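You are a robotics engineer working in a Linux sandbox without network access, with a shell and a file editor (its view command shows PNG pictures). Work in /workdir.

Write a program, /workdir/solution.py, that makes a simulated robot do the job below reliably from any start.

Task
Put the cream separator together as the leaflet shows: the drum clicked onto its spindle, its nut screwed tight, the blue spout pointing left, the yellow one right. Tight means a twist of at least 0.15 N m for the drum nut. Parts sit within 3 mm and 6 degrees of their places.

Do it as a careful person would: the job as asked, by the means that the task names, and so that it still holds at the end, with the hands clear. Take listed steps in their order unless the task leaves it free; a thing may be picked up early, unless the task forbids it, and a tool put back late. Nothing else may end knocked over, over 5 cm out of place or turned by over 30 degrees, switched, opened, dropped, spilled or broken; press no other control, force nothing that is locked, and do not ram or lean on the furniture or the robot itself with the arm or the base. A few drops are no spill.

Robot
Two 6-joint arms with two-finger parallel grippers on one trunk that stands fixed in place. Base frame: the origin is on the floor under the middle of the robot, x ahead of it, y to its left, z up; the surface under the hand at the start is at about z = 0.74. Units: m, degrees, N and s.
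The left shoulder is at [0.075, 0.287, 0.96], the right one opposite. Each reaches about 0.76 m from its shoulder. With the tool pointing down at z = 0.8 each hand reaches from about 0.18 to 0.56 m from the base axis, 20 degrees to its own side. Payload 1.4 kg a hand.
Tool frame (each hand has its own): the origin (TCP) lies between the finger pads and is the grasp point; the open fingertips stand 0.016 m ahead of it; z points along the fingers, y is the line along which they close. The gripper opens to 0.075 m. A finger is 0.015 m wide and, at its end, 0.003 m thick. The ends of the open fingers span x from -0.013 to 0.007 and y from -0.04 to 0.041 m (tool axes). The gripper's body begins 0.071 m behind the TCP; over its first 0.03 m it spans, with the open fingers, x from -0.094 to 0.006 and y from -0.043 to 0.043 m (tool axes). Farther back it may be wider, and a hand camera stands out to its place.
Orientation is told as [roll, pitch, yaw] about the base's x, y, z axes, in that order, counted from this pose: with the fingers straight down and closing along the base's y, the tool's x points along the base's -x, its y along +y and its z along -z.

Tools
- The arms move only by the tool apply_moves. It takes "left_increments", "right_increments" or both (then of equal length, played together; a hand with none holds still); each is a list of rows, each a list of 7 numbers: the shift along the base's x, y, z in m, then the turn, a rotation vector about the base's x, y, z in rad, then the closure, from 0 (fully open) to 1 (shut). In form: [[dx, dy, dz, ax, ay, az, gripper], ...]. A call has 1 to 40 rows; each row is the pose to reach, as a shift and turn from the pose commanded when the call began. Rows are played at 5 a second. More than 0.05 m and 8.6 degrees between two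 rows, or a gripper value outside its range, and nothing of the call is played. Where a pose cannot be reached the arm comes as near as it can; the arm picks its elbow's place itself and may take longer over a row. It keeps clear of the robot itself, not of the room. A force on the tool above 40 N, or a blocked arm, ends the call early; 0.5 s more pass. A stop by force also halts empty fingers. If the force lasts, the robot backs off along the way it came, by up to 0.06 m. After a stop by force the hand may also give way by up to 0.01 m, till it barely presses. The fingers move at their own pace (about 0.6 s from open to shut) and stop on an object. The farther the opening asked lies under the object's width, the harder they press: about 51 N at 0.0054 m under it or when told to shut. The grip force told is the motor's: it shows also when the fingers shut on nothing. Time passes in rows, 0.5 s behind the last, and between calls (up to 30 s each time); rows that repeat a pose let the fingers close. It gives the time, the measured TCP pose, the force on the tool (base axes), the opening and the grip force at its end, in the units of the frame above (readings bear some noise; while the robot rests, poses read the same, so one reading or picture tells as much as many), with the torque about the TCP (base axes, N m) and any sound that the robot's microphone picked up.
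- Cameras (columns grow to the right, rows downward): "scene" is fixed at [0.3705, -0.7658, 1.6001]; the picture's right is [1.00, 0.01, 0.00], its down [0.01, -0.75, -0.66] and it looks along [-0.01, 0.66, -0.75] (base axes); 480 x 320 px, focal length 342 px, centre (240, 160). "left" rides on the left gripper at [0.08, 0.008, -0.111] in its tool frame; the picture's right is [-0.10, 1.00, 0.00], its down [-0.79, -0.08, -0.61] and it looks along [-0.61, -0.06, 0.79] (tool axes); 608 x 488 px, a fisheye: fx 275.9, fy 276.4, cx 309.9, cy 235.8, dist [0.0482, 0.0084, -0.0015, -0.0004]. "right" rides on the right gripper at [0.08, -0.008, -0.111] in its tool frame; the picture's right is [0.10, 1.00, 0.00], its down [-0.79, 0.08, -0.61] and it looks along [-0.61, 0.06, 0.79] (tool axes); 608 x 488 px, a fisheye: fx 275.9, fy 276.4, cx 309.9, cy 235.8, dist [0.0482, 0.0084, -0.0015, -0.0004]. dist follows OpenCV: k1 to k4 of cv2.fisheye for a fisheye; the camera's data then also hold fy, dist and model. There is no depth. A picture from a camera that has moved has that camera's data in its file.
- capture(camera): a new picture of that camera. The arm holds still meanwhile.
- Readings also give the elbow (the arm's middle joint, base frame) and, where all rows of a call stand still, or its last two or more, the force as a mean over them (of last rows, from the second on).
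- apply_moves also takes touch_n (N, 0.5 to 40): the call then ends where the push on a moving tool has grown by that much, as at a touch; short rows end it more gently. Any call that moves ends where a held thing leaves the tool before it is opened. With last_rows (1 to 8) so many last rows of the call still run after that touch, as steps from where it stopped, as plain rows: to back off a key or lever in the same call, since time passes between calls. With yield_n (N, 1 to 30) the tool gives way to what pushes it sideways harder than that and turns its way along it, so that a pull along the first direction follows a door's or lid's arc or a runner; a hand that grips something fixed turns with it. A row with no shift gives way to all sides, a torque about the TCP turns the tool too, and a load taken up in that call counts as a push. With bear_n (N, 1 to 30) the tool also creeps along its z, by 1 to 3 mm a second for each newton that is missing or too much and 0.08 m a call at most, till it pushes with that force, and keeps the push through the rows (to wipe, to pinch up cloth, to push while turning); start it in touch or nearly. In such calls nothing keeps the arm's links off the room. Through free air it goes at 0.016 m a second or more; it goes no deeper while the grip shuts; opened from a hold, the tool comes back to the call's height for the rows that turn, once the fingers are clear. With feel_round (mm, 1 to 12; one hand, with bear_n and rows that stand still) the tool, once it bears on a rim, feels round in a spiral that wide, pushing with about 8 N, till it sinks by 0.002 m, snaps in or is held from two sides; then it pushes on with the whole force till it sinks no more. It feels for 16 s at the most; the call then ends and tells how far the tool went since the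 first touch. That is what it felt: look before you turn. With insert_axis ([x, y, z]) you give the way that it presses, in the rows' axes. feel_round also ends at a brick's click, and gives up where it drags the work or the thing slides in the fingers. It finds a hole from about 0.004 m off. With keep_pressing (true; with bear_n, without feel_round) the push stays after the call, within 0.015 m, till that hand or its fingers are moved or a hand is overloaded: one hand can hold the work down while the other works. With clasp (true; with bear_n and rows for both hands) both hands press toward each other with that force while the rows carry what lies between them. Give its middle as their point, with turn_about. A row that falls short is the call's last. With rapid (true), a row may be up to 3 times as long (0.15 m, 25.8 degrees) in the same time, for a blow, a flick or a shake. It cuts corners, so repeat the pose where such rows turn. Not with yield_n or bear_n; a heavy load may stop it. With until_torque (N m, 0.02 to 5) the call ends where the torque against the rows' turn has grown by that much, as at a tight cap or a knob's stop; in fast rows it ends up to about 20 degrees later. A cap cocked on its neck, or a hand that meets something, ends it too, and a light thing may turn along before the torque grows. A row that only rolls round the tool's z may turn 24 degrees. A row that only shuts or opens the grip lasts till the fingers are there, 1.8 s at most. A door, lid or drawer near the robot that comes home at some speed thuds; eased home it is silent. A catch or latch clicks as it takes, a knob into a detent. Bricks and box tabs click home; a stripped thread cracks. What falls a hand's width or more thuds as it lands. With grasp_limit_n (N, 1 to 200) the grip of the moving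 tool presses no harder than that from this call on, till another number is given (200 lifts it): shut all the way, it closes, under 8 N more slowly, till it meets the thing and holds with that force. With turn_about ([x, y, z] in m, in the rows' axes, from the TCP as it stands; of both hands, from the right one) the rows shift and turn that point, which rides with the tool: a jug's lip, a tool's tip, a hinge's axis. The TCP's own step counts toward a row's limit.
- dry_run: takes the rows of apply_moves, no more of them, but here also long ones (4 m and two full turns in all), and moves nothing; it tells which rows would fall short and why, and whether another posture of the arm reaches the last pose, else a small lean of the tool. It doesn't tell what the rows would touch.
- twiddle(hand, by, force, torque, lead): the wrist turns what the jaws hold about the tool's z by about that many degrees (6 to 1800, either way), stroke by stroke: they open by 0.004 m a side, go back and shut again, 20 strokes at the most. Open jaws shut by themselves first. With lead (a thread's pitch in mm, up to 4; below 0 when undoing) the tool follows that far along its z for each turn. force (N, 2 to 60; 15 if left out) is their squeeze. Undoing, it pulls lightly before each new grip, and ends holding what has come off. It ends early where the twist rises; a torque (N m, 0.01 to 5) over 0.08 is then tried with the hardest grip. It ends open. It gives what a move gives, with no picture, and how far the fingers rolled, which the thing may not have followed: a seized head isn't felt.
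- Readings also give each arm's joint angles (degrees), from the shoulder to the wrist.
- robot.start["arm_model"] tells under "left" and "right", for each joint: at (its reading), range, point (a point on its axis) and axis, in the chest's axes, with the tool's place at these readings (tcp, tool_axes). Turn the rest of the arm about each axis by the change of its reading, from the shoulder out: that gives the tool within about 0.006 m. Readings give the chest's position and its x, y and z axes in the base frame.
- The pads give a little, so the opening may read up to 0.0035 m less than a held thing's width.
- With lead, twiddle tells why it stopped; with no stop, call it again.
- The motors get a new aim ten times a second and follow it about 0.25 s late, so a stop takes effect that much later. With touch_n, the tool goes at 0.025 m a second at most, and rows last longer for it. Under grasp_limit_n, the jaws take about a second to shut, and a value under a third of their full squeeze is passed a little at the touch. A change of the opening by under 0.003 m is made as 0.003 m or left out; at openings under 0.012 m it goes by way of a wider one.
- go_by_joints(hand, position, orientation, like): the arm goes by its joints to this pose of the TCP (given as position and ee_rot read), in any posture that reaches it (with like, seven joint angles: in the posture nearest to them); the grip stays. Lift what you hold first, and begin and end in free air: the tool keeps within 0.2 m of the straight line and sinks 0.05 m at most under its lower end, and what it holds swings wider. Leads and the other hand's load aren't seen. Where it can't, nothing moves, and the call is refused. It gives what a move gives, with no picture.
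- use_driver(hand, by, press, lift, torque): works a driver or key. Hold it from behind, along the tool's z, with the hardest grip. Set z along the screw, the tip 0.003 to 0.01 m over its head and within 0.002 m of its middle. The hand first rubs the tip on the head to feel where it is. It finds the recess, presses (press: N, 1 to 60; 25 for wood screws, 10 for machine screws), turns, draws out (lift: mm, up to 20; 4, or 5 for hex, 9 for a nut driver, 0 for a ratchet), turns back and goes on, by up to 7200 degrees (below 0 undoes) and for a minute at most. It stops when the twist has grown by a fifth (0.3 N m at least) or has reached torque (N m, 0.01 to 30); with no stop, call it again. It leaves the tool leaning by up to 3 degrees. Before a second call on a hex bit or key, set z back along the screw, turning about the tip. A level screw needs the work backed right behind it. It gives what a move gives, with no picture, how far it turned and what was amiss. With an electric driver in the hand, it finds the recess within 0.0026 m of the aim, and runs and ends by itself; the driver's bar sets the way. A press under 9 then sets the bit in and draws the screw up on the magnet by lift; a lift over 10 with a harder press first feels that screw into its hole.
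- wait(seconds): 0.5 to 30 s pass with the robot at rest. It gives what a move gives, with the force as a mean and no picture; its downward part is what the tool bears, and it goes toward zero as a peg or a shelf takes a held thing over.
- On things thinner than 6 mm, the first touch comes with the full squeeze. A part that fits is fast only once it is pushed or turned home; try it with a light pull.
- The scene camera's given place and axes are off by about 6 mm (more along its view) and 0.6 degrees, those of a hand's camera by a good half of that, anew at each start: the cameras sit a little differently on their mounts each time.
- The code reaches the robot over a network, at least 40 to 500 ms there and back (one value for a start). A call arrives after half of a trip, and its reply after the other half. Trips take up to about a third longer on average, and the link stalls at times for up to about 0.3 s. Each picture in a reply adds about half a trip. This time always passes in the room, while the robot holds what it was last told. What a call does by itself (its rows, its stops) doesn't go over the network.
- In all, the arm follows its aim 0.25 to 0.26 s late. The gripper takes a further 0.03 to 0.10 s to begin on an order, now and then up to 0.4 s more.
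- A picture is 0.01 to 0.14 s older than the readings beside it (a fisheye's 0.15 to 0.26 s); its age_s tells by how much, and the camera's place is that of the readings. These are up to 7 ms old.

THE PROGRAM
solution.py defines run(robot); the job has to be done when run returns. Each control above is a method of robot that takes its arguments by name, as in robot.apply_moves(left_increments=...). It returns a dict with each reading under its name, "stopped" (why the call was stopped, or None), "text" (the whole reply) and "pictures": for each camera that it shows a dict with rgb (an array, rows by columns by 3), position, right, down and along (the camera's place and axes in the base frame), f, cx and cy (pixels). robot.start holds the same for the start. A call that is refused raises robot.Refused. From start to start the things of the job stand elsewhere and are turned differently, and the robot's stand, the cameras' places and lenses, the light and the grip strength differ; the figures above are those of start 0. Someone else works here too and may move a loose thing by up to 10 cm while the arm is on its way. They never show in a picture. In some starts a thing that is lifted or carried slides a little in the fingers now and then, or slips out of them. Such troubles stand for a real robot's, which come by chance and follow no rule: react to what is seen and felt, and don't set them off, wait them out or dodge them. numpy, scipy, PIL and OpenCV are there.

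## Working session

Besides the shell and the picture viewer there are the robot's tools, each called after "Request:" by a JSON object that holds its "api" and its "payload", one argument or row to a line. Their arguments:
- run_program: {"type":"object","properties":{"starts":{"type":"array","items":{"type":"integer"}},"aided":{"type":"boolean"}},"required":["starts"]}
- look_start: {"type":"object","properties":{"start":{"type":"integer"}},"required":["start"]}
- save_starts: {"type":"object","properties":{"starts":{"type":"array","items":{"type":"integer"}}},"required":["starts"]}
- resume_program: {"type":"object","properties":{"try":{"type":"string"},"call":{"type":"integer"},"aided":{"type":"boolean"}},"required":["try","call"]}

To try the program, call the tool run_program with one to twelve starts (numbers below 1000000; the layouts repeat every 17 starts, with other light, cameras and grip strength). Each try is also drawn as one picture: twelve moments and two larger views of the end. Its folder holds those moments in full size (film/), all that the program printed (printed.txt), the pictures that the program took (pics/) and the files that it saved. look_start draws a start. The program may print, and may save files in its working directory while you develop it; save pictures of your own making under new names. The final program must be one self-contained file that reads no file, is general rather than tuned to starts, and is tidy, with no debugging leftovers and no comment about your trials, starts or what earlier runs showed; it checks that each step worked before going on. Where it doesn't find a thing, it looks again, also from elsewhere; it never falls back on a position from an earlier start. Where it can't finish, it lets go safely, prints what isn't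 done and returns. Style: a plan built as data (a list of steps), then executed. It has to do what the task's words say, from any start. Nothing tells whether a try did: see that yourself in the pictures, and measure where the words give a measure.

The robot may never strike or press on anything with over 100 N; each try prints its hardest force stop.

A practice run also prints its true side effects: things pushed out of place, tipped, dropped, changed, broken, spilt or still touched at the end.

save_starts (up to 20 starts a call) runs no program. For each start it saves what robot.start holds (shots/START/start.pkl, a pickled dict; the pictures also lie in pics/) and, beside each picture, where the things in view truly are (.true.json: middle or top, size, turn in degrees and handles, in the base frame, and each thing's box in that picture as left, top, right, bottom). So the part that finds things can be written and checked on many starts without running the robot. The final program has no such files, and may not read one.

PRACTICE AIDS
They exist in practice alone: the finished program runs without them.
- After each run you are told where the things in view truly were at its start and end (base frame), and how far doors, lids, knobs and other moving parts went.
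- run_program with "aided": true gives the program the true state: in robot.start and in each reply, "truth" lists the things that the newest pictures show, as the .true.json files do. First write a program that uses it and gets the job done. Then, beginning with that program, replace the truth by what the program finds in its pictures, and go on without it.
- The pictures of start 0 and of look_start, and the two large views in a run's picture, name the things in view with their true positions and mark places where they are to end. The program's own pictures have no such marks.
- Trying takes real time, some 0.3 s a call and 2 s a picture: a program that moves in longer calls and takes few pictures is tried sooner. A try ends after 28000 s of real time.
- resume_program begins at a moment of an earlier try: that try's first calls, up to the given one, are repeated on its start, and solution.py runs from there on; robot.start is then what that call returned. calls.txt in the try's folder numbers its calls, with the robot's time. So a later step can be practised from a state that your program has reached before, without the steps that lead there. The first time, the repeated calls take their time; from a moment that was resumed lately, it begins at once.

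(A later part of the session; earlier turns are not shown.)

Request:
{"api": "resume_program", "payload": {
  "try": "012_start0",
  "call": 37,
  "aided": true
}}

```text
start 0: the program ran to its end; ended at 123 s after 21 calls; force stops 0; side effects: sep drum is still touched; picture: runs/013_start0/film.png
truly, at the start (base frame, m): cone disc middle [0.255, -0.142, 0.771], turned -91.0 degrees; cone disc middle [0.253, -0.23, 0.771], turned -91.0 degrees; cone disc middle [0.252, -0.318, 0.771], turned -91.0 degrees; cone disc middle [0.343, -0.144, 0.771], turned -91.0 degrees; cone disc middle [0.341, -0.232, 0.771], turned -91.0 degrees; cone disc middle [0.34, -0.32, 0.771], turned -91.0 degrees; top disc middle [0.431, -0.145, 0.777], turned -91.0 degrees; drum hood middle [0.281, 0.127, 0.769], turned 82.0 degrees; skim spout middle [0.282, 0.287, 0.765], turned 91.0 degrees; cream spout middle [0.423, 0.311, 0.765], turned 93.0 degrees; float chamber middle [0.503, 0.524, 0.758], turned 24.0 degrees; milk float middle [0.524, 0.069, 0.748], turned -125.0 degrees; milk tank middle [0.603, 0.228, 0.79], turned -100.0 degrees; tank stopper middle [0.428, -0.321, 0.813], turned -91.0 degrees; drum bottom middle [0.3, -0.002, 0.762], turned -9.0 degrees; drum nut middle [0.512, -0.134, 0.746], turned -156.0 degrees
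truly, at the end (base frame, m): cone disc middle [0.255, -0.142, 0.771], turned -91.0 degrees; cone disc middle [0.253, -0.23, 0.771], turned -91.0 degrees; cone disc middle [0.252, -0.318, 0.771], turned -91.0 degrees; cone disc middle [0.343, -0.144, 0.771], turned -91.0 degrees; cone disc middle [0.341, -0.232, 0.771], turned -91.0 degrees; cone disc middle [0.34, -0.32, 0.771], turned -91.0 degrees; top disc middle [0.431, -0.145, 0.777], turned -91.0 degrees; drum hood middle [0.281, 0.127, 0.769], turned 82.0 degrees; skim spout middle [0.282, 0.287, 0.765], turned 91.0 degrees; cream spout middle [0.423, 0.311, 0.765], turned 93.0 degrees; float chamber middle [0.503, 0.524, 0.758], turned 24.0 degrees; milk float middle [0.524, 0.069, 0.748], turned -125.0 degrees; milk tank middle [0.603, 0.228, 0.79], turned -100.0 degrees; tank stopper middle [0.428, -0.321, 0.813], turned -91.0 degrees; drum bottom middle [0.353, -0.039, 0.788], turned -41.0 degrees; drum nut middle [0.512, -0.134, 0.746], turned -156.0 degrees
[158.9 159.6 160.7 162.3 164.2 166.3 168.6 171.  173.3 175.5 177.6 179.5 181.2 182.5 183.5 184.2 184.3 176.4 168.7 161.3  81.6  68.4  59.9  61.5  66.6  74.5  78.7  78.3  72.3  67.5  64.3  63.   62.
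  65.   59.3  53.4  43.1  33.7  22.8  12.6]
20 [0.3439, -0.2572, 0.9234] [([0.3, -0.002, 0.762], -9.0, 113)]
22 [0.3548, -0.2146, 0.9076] [([0.3, -0.002, 0.762], -9.0, 113)]
24 [0.3587, -0.1793, 0.8943] [([0.3, -0.002, 0.762], -9.0, 113)]
26 [0.3599, -0.1563, 0.8857] [([0.3, -0.002, 0.762], -9.0, 113)]
28 [0.3587, -0.132, 0.8761] [([0.3, -0.002, 0.762], -9.0, 113)]
30 [0.3557, -0.107, 0.8652] [([0.3, -0.002, 0.762], -9.0, 113)]
32 [0.3502, -0.0856, 0.8563] [([0.352, -0.048, 0.784], -42.0, 0)]
34 [0.3432, -0.0601, 0.8455] [([0.352, -0.048, 0.784], -42.0, 0)]
36 [0.3345, -0.0362, 0.8346] [([0.352, -0.048, 0.784], -42.0, 0)]
38 [0.3207, -0.0159, 0.8261] [([0.353, -0.039, 0.788], -41.0, 10)]
```

View /workdir/v/a.png

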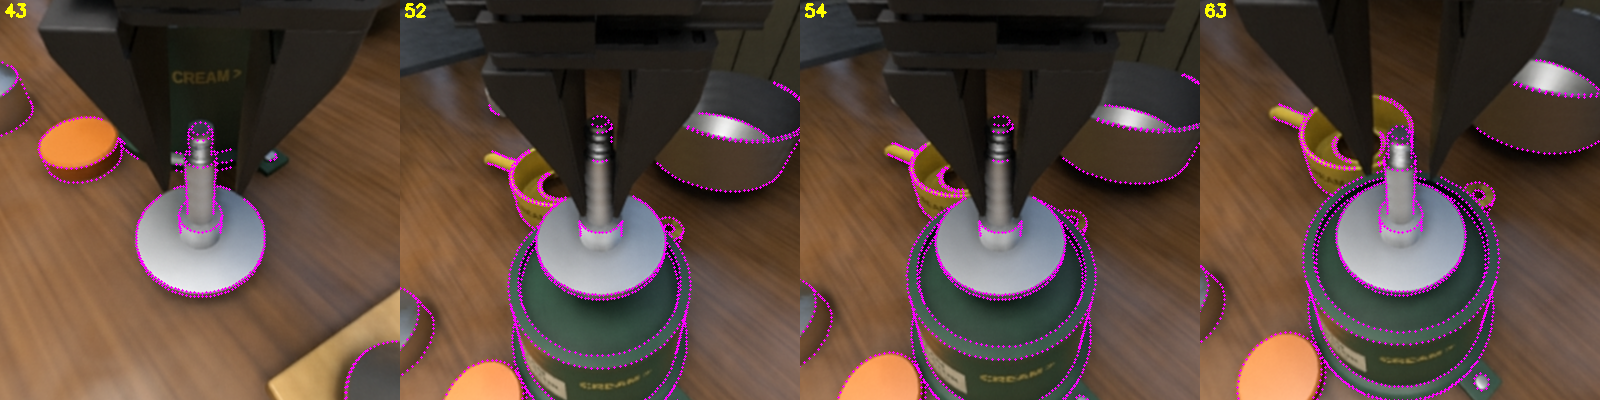

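```bash
cd /workdir; ls; wc -l src/*; cat mk.py; cat src/zdev.py 2>/dev/null || cat zdev.py
```

```text
arm.py
ba0.py
ba1.py
ba2.py
ba3.py
ba_a.pkl
ba_b.pkl
ba_c.pkl
ba_d.pkl
cal0.py
cal1.py
cal5.pkl
cams0.pkl
colours.pkl
dev.py
ev.py
exp1.py
exp2.py
exp3.py
exp4.py
exp5.py
fing.py
fitk.py
hdr.py
kin.py
lib.py
map0.pkl
map1.pkl
map2.pkl
map3.pkl
map4.pkl
map5.pkl
map6.pkl
map7.pkl
map8.pkl
mk.py
mont.py
o1.txt
o2.txt
pics
runs
sh.py
shapes0.py
shots
solution.py
src
start0
sv0.pkl
sv1.pkl
sv2.pkl
sv3.pkl
sv4.pkl
sv5.pkl
sv6.pkl
sv7.pkl
sv8.pkl
t1.py
t10.py
t11.py
t12.py
t13.py
t14.py
t15.py
t2.py
t3.py
t4.py
t5.py
t6.py
t7.py
t8.py
t9.py
tri.py
v
vis.py
x1.py
zdev.py
zoom.py
  188 src/a_geometry.py
  197 src/b_shapes.py
  195 src/c_picture.py
  223 src/d_belief.py
  105 src/e_room.py
  156 src/f_finding.py
  156 src/g_rig.py
  230 src/h_planning.py
  238 src/i_job.py
 1688 total
import sys,glob
a=dict(x.split('=',1) for x in sys.argv[1:])
src=''.join(open(f).read() for f in sorted(glob.glob('/workdir/src/[a-y]_*.py')))
if 'final' not in a:
    src+=open('/workdir/zdev.py').read()+f"\nRESUME={a.get('resume')!r}\nLAST={a.get('last','len(PLAN)')}\n"
    if 'extra' in a: src+=open(a['extra']).read()
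compile(src,'solution.py','exec'); open('/workdir/solution.py','w').write(src)


# ================= dev only
import pickle,os,json,time,sys
np.set_printoptions(suppress=True,linewidth=200,precision=1)
class Spy:
    def __init__(s,r,n=0): s.r=r; s.start=r.start; s.Refused=r.Refused; s.n=n; s.t=0
    def __getattr__(s,name):
        f=getattr(s.r,name)
        def g(**kw):
            r=f(**kw); s.n+=1; s.t=r.get('t',s.t)
            if name not in('capture','dry_run'):
                x=' | '.join(l for l in r['text'].split('\n') if not l.startswith(('t:','left_','right_','chest','left joints','right joints')))
                if x: say('NOTE',x[:400])
            if name=='dry_run' and 'short' in r['text']: say('DRY',r['text'][:300])
            return r
        return g
SPY=[None]; LOGF=open('trace.txt','w') if 'runs/' in os.getcwd() or 1 else None
def say(*a): print(f'[{SPY[0].n} {SPY[0].t:.0f}]',*a,file=LOGF,flush=True)
def rel(job,t):
    p=inverse(job.belief.one('base').pose)@job.belief.where(t); return f'{p[:3,3]*1000} tilt{p[:2,2]/DEG} yaw{heading(p[:,0])/DEG:.0f}'
def short(k): return k.split()[0][:4] if 'spout' in k or k.startswith('top') else k.split()[-1][:4]
def wrap_method(cls,name,before=None,after=None):
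    f=getattr(cls,name)
    def g(self,*a,**k):
        if before: before(self,*a,**k)
        r=f(self,*a,**k)
        if after: after(self,r,*a,**k)
        return r
    setattr(cls,name,g)
CUR={}
def after_pic(rig,p,hand): CUR['pic']=p
def after_look(job,Q,hand):
    p=CUR['pic']; B=job.belief; t=B.held(hand) or CUR.get('thing') or B.one('base')
    if t.pose is None: t=B.one('base')
    say('look',hand[0],' '.join(f'{short(k.kind)}{q:.2f}'.replace('0.','.') for k,q in Q.items() if q is not None and (q<0.5 or k is t or k.kind=='base')),'|',short(t.kind),rel(job,t))
    E=np.vstack([B.visible_edges(p,x,B.where(x))[0] for x in B.known()])
    pickle.dump(dict(jpg=cv2.imencode('.png',np.ascontiguousarray(p.rgb[...,::-1]))[1],focal=p.focal,centre=p.centre,bend=p.bend,pose=p.pose,edges=E.astype(np.float32),target=carry(B.where(t),t.middle),half=t.body.reach*1.3+0.025,things=[(x.kind,B.where(x),x.holder) for x in B.known()],tool=B.tool(hand),width=job.rig.width(hand),hand=hand),open(f'look{SPY[0].n:04}.pkl','wb'))
def after_move(rig,r,hand,postures,pace,free=True):
    t=rig.belief.held(hand)
    if t and JOB and norm(rig.belief.where(t)[:2,3]-rig.belief.one('base').pose[:2,3])<0.03 or not free: say('  move',pace*1000,'err',(tool_at(hand,rig.joints(hand))-tool_at(hand,np.array(postures[-1])))[:3,3]*1000,rel(JOB[0],t) if t else '','F',np.array(rig.reply.get(hand+'_mean force',rig.reply[hand+'_contact_force'])))
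def before_take(job,thing,g):
    CUR['thing']=thing; T=thing.pose@g.pose
    say('TAKE',thing.kind,g.hand,f'cost{g.cost:.1f} w{g.grip.width} tilt{np.arctan2(g.pose[2,0],-g.pose[2,2])/-DEG:.0f} h{g.pose[2,3]*1000:.0f}',T[:3,3]*1000,joints_for(g.hand,T)/DEG,'STAGE' if g.stage is not None else '')
JOB=[]
wrap_method(Rig,'picture',after=after_pic); wrap_method(Job,'look',after=after_look); wrap_method(Rig,'move',after=after_move); wrap_method(Job,'take',before=before_take)
wrap_method(Rig,'set_opening',after=lambda rig,r,hand,o,force=200: say('  grip',f'{o*1000:.0f}->{rig.width(hand)*1000:.1f} {rig.reply[hand+"_grip_force"]}N') if o==0 else None)
class Pk(pickle.Pickler):
    def persistent_id(s,o):
        if isinstance(o,Spy): return 'robot'
        if isinstance(o,Turned): return ('shape',ALLSH().index(o))
    def reducer_override(s,o):
        if isinstance(o,type) and globals().get(o.__name__) is o and o.__module__==__name__: return (eval,(o.__name__,))
        return NotImplemented
def ALLSH(): return [x for v in SHAPES.values() for x in v]+[PEG,COLLAR,HOLDER,COLUMN]
class Un(pickle.Unpickler):
    def persistent_load(s,i): return SPY[0] if i=='robot' else ALLSH()[i[1]]
    def find_class(s,m,n):
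        if n=='eval': return lambda x: globals()[x]
        return super().find_class(m,n)
def checkpoint(job,i):
    with open(f'state{i:02}.pkl','wb') as f: Pk(f).dump((job,i,SPY[0].n,SPY[0].t))
    say('CHECKPOINT',i,'call',SPY[0].n)
def run(robot):
    SPY[0]=spy=Spy(robot)
    if RESUME: job,first,spy.n,spy.t=Un(open('/workdir/runs/'+RESUME,'rb')).load(); JOB.append(job)
    else:
        job=Job(spy); job.survey(); first=0; JOB.append(job)
        say('survey',job.belief.one('base').pose[:3,3]*1000,[t.kind for t in job.belief.things if t.pose is None])
    try:
        for i in range(first,LAST):
            checkpoint(job,i); job.fit(PLAN[i])
        checkpoint(job,LAST)
        if 'extra' in globals(): extra(job)
    except Trouble as e: say('TROUBLE',e); print('TROUBLE',e)
```

```bash
cd /workdir; cat src/a_geometry.py src/b_shapes.py
```

```text
"""Assembles the cream separator.

The two hand cameras fit the outlines of the parts. One Kalman filter holds the places of the
parts together with the errors of the arms, so every picture also improves the arms' aim. The job
is a list of steps; each is planned against a collision model, carried out, and then checked.
"""
from copy import deepcopy
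from dataclasses import dataclass
from functools import lru_cache

import cv2
import numpy as np
from scipy.spatial.transform import Rotation

MM = 0.001
DEG = np.pi / 180
X, Y, Z = np.eye(3)
TABLE = 0.74
SIDE = {"left": 1, "right": -1}
OTHER = {"left": "right", "right": "left"}
RANDOM = np.random.default_rng(0)


class Trouble(Exception):
    """A step could not be done as planned."""


# ---------------------------------------------------------------- frames


def norm(v):
    return np.sqrt(np.sum(np.square(v), axis=-1))


def unit(v):
    return v / np.maximum(norm(v), 1e-12)[..., None]


def turn(vector):
    return cv2.Rodrigues(np.array(vector, float))[0]


def turn_vector(rotation):
    return Rotation.from_matrix(rotation).as_rotvec()


def turn_onto(a, b):
    """The least rotation that takes direction a to direction b."""
    axis = np.cross(a, b)
    if norm(axis) < 1e-9:
        return np.eye(3) if a @ b > 0 else turn(np.pi * unit(np.cross(a, X + Y / 3)))
    return turn(unit(axis) * np.arctan2(norm(axis), a @ b))


def angle_between(a, b):
    return np.arctan2(norm(np.cross(a, b)), a @ b)


def wrap(angle):
    return (angle + np.pi) % (2 * np.pi) - np.pi


def frame(position=(0, 0, 0), rotation=np.eye(3)):
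    pose = np.eye(4)
    pose[:3, :3], pose[:3, 3] = rotation, position
    return pose


def inverse(pose):
    return frame(-pose[:3, 3] @ pose[:3, :3], pose[:3, :3].T)


def carry(pose, points):
    return points @ pose[:3, :3].T + pose[:3, 3]


def shifted(pose, shift):
    return frame(pose[:3, 3] + shift, pose[:3, :3])


def nudged(pose, twist, centre):
    """The pose shifted by twist[:3] and turned about centre by twist[3:]."""
    rotation = turn(twist[3:])
    return frame(centre + twist[:3] + rotation @ (pose[:3, 3] - centre), rotation @ pose[:3, :3])


def difference(to, start):
    return np.r_[to[:3, 3] - start[:3, 3], turn_vector(to[:3, :3] @ start[:3, :3].T)]


def blend(start, to, share):
    return nudged(start, share * difference(to, start), start[:3, 3])


def twists(centre, axes=np.eye(3)):
    """Shifts along the axes and turns about them through centre, as twists at the origin."""
    return np.block([[axes, np.cross(centre, axes.T).T], [np.zeros((3, 3)), axes]])


def heading(vector):
    return np.arctan2(vector[1], vector[0])


# ---------------------------------------------------------------- the arms' geometry

DOWN = np.diag([-1.0, 1.0, -1.0])
JOINT_LOW = np.array([-140, -60, 25, -88, 2, -118]) * DEG
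JOINT_HIGH = np.array([110, 118, 160, 88, 178, 118]) * DEG
WRIST_TO_TOOL = np.array([0.044, 0, 0.1663])
OPEN = 0.075


def shoulder(hand):
    return np.array([0.06, 0.3 * SIDE[hand], 0.96])


def pointing(yaw, pitch, roll=0.0):
    """The tool turned to yaw, its fingers leaning forward from straight down by pitch."""
    return turn(yaw * Z) @ turn(-pitch * Y) @ turn(roll * X) @ DOWN


def about(axis, angles):
    """Rotations about a coordinate axis, one for each angle."""
    i, j = (axis + 1) % 3, (axis + 2) % 3
    rotation = np.zeros(np.shape(angles) + (3, 3))
    rotation[..., axis, axis] = 1
    rotation[..., i, i] = rotation[..., j, j] = np.cos(angles)
    rotation[..., j, i] = np.sin(angles)
    rotation[..., i, j] = -np.sin(angles)
    return rotation


def linkage(hand, joints):
    """Tool poses, points on the joint axes and the axes, for any array of postures."""
    s = SIDE[hand]
    links = [((0, 0, 0), 2, -s, 0), ((0.02, 0, 0), 1, 1, 0), ((0, 0, 0.264), 1, 1, 0),
             ((-0.06, 0, 0.245), 1, 1, 0), ((0, 0, 0.074), 0, -s, np.pi / 2), ((0, 0, 0), 2, -s, 0)]
    point, rotation, points, axes = shoulder(hand), about(2, 0 * joints[..., 0]), [], []
    for i, (offset, axis, sense, zero) in enumerate(links):
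        point = point + rotation @ offset
        points.append(point)
        axes.append(sense * rotation[..., axis])
        rotation = rotation @ about(axis, sense * (joints[..., i] - zero))
    tool = np.zeros(joints.shape[:-1] + (4, 4))
    tool[..., :3, :3], tool[..., :3, 3], tool[..., 3, 3] = rotation, point + rotation @ WRIST_TO_TOOL, 1
    return tool, np.stack(points, -2), np.stack(axes, -2)


def tool_at(hand, joints):
    return linkage(hand, joints)[0]


def joints_for(hand, tool):
    """The elbow-up posture for any array of tool poses; beyond reach the elbow is straight."""
    s, rotation = SIDE[hand], tool[..., :3, :3]
    wrist = tool[..., :3, 3] - rotation @ WRIST_TO_TOOL - shoulder(hand)
    yaw = np.arctan2(wrist[..., 1], wrist[..., 0])
    local = about(2, -yaw) @ rotation
    pitch = np.arctan2(local[..., 0, 2], local[..., 2, 2]) % (2 * np.pi)
    lean = -np.arcsin(np.clip(local[..., 1, 2], -1, 1))
    local = about(0, -lean) @ about(1, -pitch) @ local
    roll = np.arctan2(local[..., 1, 0], local[..., 0, 0])
    out = norm(wrist[..., :2]) - 0.02 - 0.074 * np.sin(pitch)
    up = wrist[..., 2] - 0.074 * np.cos(pitch)
    upper, lower = 0.264, np.hypot(0.245, 0.06)
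    bend = np.arccos(np.clip((out**2 + up**2 - upper**2 - lower**2) / (2 * upper * lower), -1, 1))
    lift = np.arctan2(out, up) - np.arctan2(lower * np.sin(bend), upper + lower * np.cos(bend))
    elbow = bend + np.arctan2(0.06, 0.245)
    return np.stack([-s * yaw, lift, elbow, pitch - lift - elbow, np.pi / 2 - s * lean, -s * roll], -1)


def point_slopes(hand, joints, point):
    """How a point that rides with the tool moves with each joint."""
    _, points, axes = linkage(hand, joints)
    return np.cross(axes, point - points).T


def joint_room(joints):
    return np.minimum(joints - JOINT_LOW, JOINT_HIGH - joints).min(-1)


def weight_torques(tool, points, axes):
    """The torque that the arm's own weight puts on each joint."""
    middles = [(points[1] + points[2]) / 2, (points[2] + points[3]) / 2, points[3], points[4],
               points[4] + 0.07 * tool[:3, 2]]
    masses = np.triu(np.tile([0, 1.2, 0.9, 0.4, 0.4, 0.6], (6, 1)))[:, 1:]
    levers = np.einsum("jm,jmk->jk", masses, np.array(middles)[None] - points[:, None])
    return np.sum(axes * np.cross(levers, -9.81 * Z), axis=1)


# ---------------------------------------------------------------- shapes

AROUND = 80 * MM


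class Turned:
    """A body of revolution: a closed profile of (radius, height) in mm, counter-clockwise.

    Corners listed as dull make no dependable line in a picture.
    """

    def __init__(self, profile, dull=(), place=np.eye(4)):
        self.corners = np.array(profile, float) * MM
        self.dull, self.place = dull, place
        self.sides = np.roll(self.corners, -1, 0) - self.corners
        self.lengths = norm(self.sides)
        self.normals = unit(self.sides[:, ::-1] * [1, -1])
        self.levels = np.sum(self.normals * self.corners, axis=1)
        self.radius, self.height = self.corners.max(0)
        self.reach = np.hypot(self.radius, self.height / 2)

    def hides(self, points, eye):
        """Which points the body hides from the eye, all in its own frame."""
        far = norm(eye - points)[:, None]
        ray = (eye - points) / far
        a, b = self.normals.T
        e, g = self.levels - b * points[:, 2:], -b * ray[:, 2:]
        pp, rr, pr = (np.sum(u[:, :2] * v[:, :2], axis=1, keepdims=True)
                      for u, v in ((points, points), (ray, ray), (points, ray)))
        square = a * a * rr - g * g
        square[np.abs(square) < 1e-12] = 1e-12
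        under_root = e * e * rr - 2 * e * g * pr + g * g * pp - a * a * (pp * rr - pr * pr)
        root = np.abs(a) * np.sqrt(np.maximum(under_root, 0))
        hidden = np.zeros(len(points), bool)
        for sign in (1, -1):
            t = (e * g - a * a * pr + sign * root) / square
            r = np.sqrt(np.maximum(pp + 2 * t * pr + t * t * rr, 0)) - self.corners[:, 0]
            z = points[:, 2:] + t * ray[:, 2:] - self.corners[:, 1]
            share = (r * self.sides[:, 0] + z * self.sides[:, 1]) / self.lengths**2
            hidden |= ((t > 0.8 * MM) & (t < far) & (share >= 0) & (share <= 1)
                       & (under_root >= 0) & (np.abs(a * r + b * z) < 1e-5)).any(1)
        return hidden

    def edges(self, eye, step):
        """Points and tangents of the rims and silhouettes that the eye sees."""
        points, tangents, toward = [], [], heading(eye)
        for i, (r, z) in enumerate(self.corners):
            if r > 0 and i not in self.dull:
                count = max(10, int(2 * np.pi * r / step))
                rings = about(2, toward + (np.arange(count) + 0.5) * 2 * np.pi / count)
                points.append(rings @ [r, 0, z])
                tangents.append(rings @ Y)
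            outward, upward = self.normals[i]
            if outward > 0.05 and self.lengths[i] > 3 * MM:
                graze = (self.levels[i] - upward * eye[2]) / (outward * max(norm(eye[:2]), 1e-6))
                count = max(1, int(self.lengths[i] / step))
                line = self.corners[i] + (np.arange(count)[:, None] + 0.5) / count * self.sides[i]
                for sign in (1, -1) if abs(graze) < 0.98 else ():
                    plane = np.array([about(2, toward + sign * np.arccos(graze))[:, 0], Z])
                    points.append(line @ plane)
                    tangents.append(np.tile(unit(self.sides[i]) @ plane, (count, 1)))
        points, tangents = np.vstack(points), np.vstack(tangents)
        seen = ~self.hides(points, eye)
        return points[seen], tangents[seen]

    @lru_cache(None)
    def gap_table(self):
        """Signed distance to the profile on a millimetre grid."""
        outline = ((self.corners + [0, AROUND]) / MM).astype(np.float32)
        outline[outline[:, 0] == 0, 0] = -20
        size = (int((self.radius + AROUND) / MM), int((self.height + 2 * AROUND) / MM))
        return -MM * np.array([[cv2.pointPolygonTest(outline, (float(r), float(z)), True)
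                                for z in range(size[1])] for r in range(size[0])], np.float32)

    def gap(self, points):
        table = self.gap_table()
        r = np.minimum(norm(points[..., :2]) / MM + 0.5, len(table) - 1).astype(int)
        z = np.clip((points[..., 2] + AROUND) / MM + 0.5, 0, table.shape[1] - 1).astype(int)
        return table[r, z]

    @lru_cache(None)
    def templates(self):
        """Edge points, their tangents and inner points, as seen from every tenth degree off the axis."""
        skin, views = self.skin(self.reach / 8), []
        for angle in np.arange(19) * 10 * DEG:
            sideways = turn(angle * Y)
            eye = self.height / 2 * Z + 0.33 * sideways[:, 2] + 1e-4 * X
            points, tangents = self.edges(eye, self.reach / 10)
            inner = skin[~self.hides(skin, eye)]
            behind = inner + 2 * (inner - eye)
            cover = sum(self.hides(behind + 7 * MM * side, eye).astype(int) for side in np.r_[sideways.T[:2], -sideways.T[:2]])
            inner = inner[cover == cover.max()]
            views.append([part[np.linspace(0, len(part) - 1, count).astype(int)]
                          for part, count in ((points, 48), (tangents, 48), (inner, 16))])
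        return [np.array(part, np.float32) for part in zip(*views)]

    def rests(self):
        """Each way to lie on a flat top, as the axis's tilt and the origin's height."""
        both = np.vstack([self.corners, self.corners * [-1, 1]])
        hull = cv2.convexHull(both.astype(np.float32))[:, 0].astype(float)
        found = [(0.0, 0.0)]
        for a, b in zip(hull, np.roll(hull, -1, 0)):
            down = unit(b - a)[::-1] * [1, -1]
            share = (np.array([0, 0.35 * self.height]) - a) @ (b - a) / ((b - a) @ (b - a))
            if down[0] > -1e-6 and down[1] > -0.99 and norm(b - a) > 10 * MM and 0 < share < 1:
                found.append((np.arccos(-down[1]), down @ a))
        return found

    @lru_cache(None)
    def skin(self, step):
        """Points that cover the surface."""
        rings = []
        for corner, side, length in zip(self.corners, self.sides, self.lengths):
            for share in np.arange(0, 1, min(1, step / length)):
                r, z = corner + share * side
                count = max(1, int(2 * np.pi * r / step))
                rings.append(about(2, np.arange(count) * 2 * np.pi / count) @ [r, 0, z])
        return np.vstack(rings)


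def rod(radius, length, place=np.eye(4), dull=()):
    return Turned([(0, 0), (radius, 0), (radius, length), (0, length)], dull, place)


NOZZLE = rod(8.4, 70, frame([0.058, 0, 0.021], turn(95 * DEG * Y)), dull=(1, 2))
SCREWS = [rod(5, 2, frame([0, side * 0.084, 0.005]), dull=(1,)) for side in (1, -1)]
SHAPES = {
    "base": [Turned([(0, 0), (74, 0), (73.8, 6.5), (66, 10), (58, 92.8), (52, 92.8), (52, 85), (14, 85),
                     (14, 89), (5.2, 89), (5.2, 97.6), (3.5, 99.3), (0, 99.3)], dull=(7, 9))] + SCREWS,
    "drum bottom": [Turned([(0, 12), (6.1, 12), (6.1, 0), (28, 0), (28, 11.5), (36, 11.5), (36, 16.3),
                            (11.3, 16.3), (11.3, 32.5), (6.6, 32.5), (6.6, 73.5), (4.7, 73.5), (4.7, 86),
                            (3.5, 88), (0, 88)], dull=(1, 4, 7, 9, 11))],
    "cone disc": [Turned([(27, 0), (28, 0), (28, 1.8), (14, 18.3), (7.4, 18.3), (7.4, 16), (13, 16)],
                         dull=(0, 5, 6))],
    "top disc": [Turned([(27, 0), (28, 0), (28, 1.8), (14, 18.3), (12, 18.3), (12, 30), (7.3, 30), (7.3, 16),
                         (13, 16)], dull=(0, 4, 7, 8))],
    "drum hood": [Turned([(31, 0), (33, 0), (33, 29.7), (17.2, 48), (17.2, 58), (7.1, 58), (7.1, 55), (14, 55),
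                          (14, 47), (31, 27)], dull=(0, 6, 7, 8, 9))],
    "drum nut": [Turned([(5.4, 0), (15, 0), (15, 13), (5.4, 13)], dull=(0,))],
    "skim spout": [Turned([(38.3, 5.5), (48, 5.5), (48, 0), (50.5, 0), (50.5, 5.5), (55, 5.5), (55, 50),
                           (51.8, 50), (51.8, 8), (41.5, 8), (41.5, 22), (38.3, 22)],
                          dull=(1, 2, 3, 4, 8, 9)), NOZZLE],
    "cream spout": [Turned([(23.7, 26), (42, 5.5), (48, 5.5), (48, 0), (50.5, 0), (50.5, 5.5), (55, 5.5), (55, 50),
                            (51.8, 50), (51.8, 8), (43, 8), (27.1, 26), (27.1, 28.8), (23.7, 28.8)],
                           dull=(0, 1, 2, 3, 4, 5, 9, 10, 11)), NOZZLE],
    "float chamber": [Turned([(7, 5.5), (48, 5.5), (48, 0), (50.5, 0), (50.5, 5.5), (55, 5.5), (55, 36), (52, 36),
                              (52, 8), (32.5, 8), (32.5, 15), (29.5, 15), (29.5, 8), (7, 8)],
                             dull=(0, 1, 2, 3, 4, 8, 9, 12))],
    "milk float": [Turned([(0, 0), (28, 0), (28, 14.3), (0, 16)])],
    "milk tank": [Turned([(0, 0), (50, 0), (50, 8), (85, 34.4), (85.2, 99.8), (81.7, 99.8), (81.6, 36.4), (48, 9),
                          (12, 9), (12, 25.7), (7.8, 25.7), (7.8, 5), (0, 5)], dull=(1, 2, 8, 11))],
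    "tank stopper": [Turned([(0, 0), (5.5, 0), (5.5, 97), (10.6, 102), (10.6, 120), (0, 122)], dull=(1, 2))],
}
SPOUTS = ("skim spout", "cream spout")
HUE_OF = {"base": "green", "top disc": "red", "drum nut": "brass", "skim spout": "blue", "cream spout": "yellow",
          "milk float": "orange", "tank stopper": "black"}

# A finger's outline in the tool frame, y counted from its pad: tip, kink and shoulder of the
# face that the camera sees, then the two ends of the far edge.
FINGER = np.array([[6.1, 2.8, 14.4], [6.3, 7.4, -12.4], [6.4, 25, -54.6], [-6.4, -0.2, 14.1], [-51.9, 2, -39]]) * MM
FINGER_WEDGES = [
    np.array([[6.3, 0, 15], [6.3, 2.8, 15], [-6.4, 0, 15], [-6.4, 2.8, 15],
              [6.3, 0, -12.4], [6.3, 7.4, -12.4], [-29, 0, -12.4], [-29, 7.4, -12.4]]) * MM,
    np.array([[6.3, 0, -12.4], [6.3, 7.4, -12.4], [-29, 0, -12.4], [-29, 7.4, -12.4],
              [6.4, 3, -55], [6.4, 25, -55], [-66, 3, -55], [-66, 25, -55]]) * MM,
    np.array([[6.4, 3, -55], [6.4, 25, -55], [-94, 3, -55], [-94, 25, -55],
              [6.4, 3, -71], [6.4, 25, -71], [-94, 3, -71], [-94, 25, -71]]) * MM,
]
PALM = np.array([[x, y, z] for z in (-62, -101) for x in (6.4, -94) for y in (-48, 48)]) * MM
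MOUNT = {hand: frame([0.0805, 0.008 * s, -0.111], Rotation.from_matrix(
    [[-0.0976 * s, -0.78711, -0.60904], [0.99523, -0.07711 * s, -0.05983 * s], [0, -0.61197, 0.79088]]).as_matrix())
    for hand, s in SIDE.items()}


def both_fingers(points, width):
    return [points * [1, s, 1] + [0, s * width / 2, 0] for s in (-1, 1)]


def finger_edges(width):
    points, tangents = [], []
    for s, finger in zip((-1, 1), both_fingers(FINGER, width)):
        for a, b, first, last, count in ((0, 1, 0.1, 0.85, 8), (1, 2, 0.12, 0.8, 14), (3, 4, 0.05, 0.7, 14)):
            points.append(finger[a] + np.linspace(first, last, count)[:, None] * (finger[b] - finger[a]))
            tangents.append(np.tile(unit(finger[b] - finger[a]), (count, 1)))
        points.append([finger[0] - s * 2.1 * MM * Y])
        tangents.append([Y])
    return np.vstack(points), np.vstack(tangents)


def solid(corners, counts):
    """Points on the faces of a block given by its eight corners."""
    u, v, w = np.meshgrid(*(np.linspace(0, 1, n) for n in counts), indexing="ij")
    outer = (u % 1 == 0) | (v % 1 == 0) | (w % 1 == 0)
    u, v, w = (np.stack([1 - t[outer], t[outer]], 1) for t in (u, v, w))
    return np.einsum("ni,nj,nk,ijkd->nd", u, v, w, corners.reshape(2, 2, 2, 3))
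```

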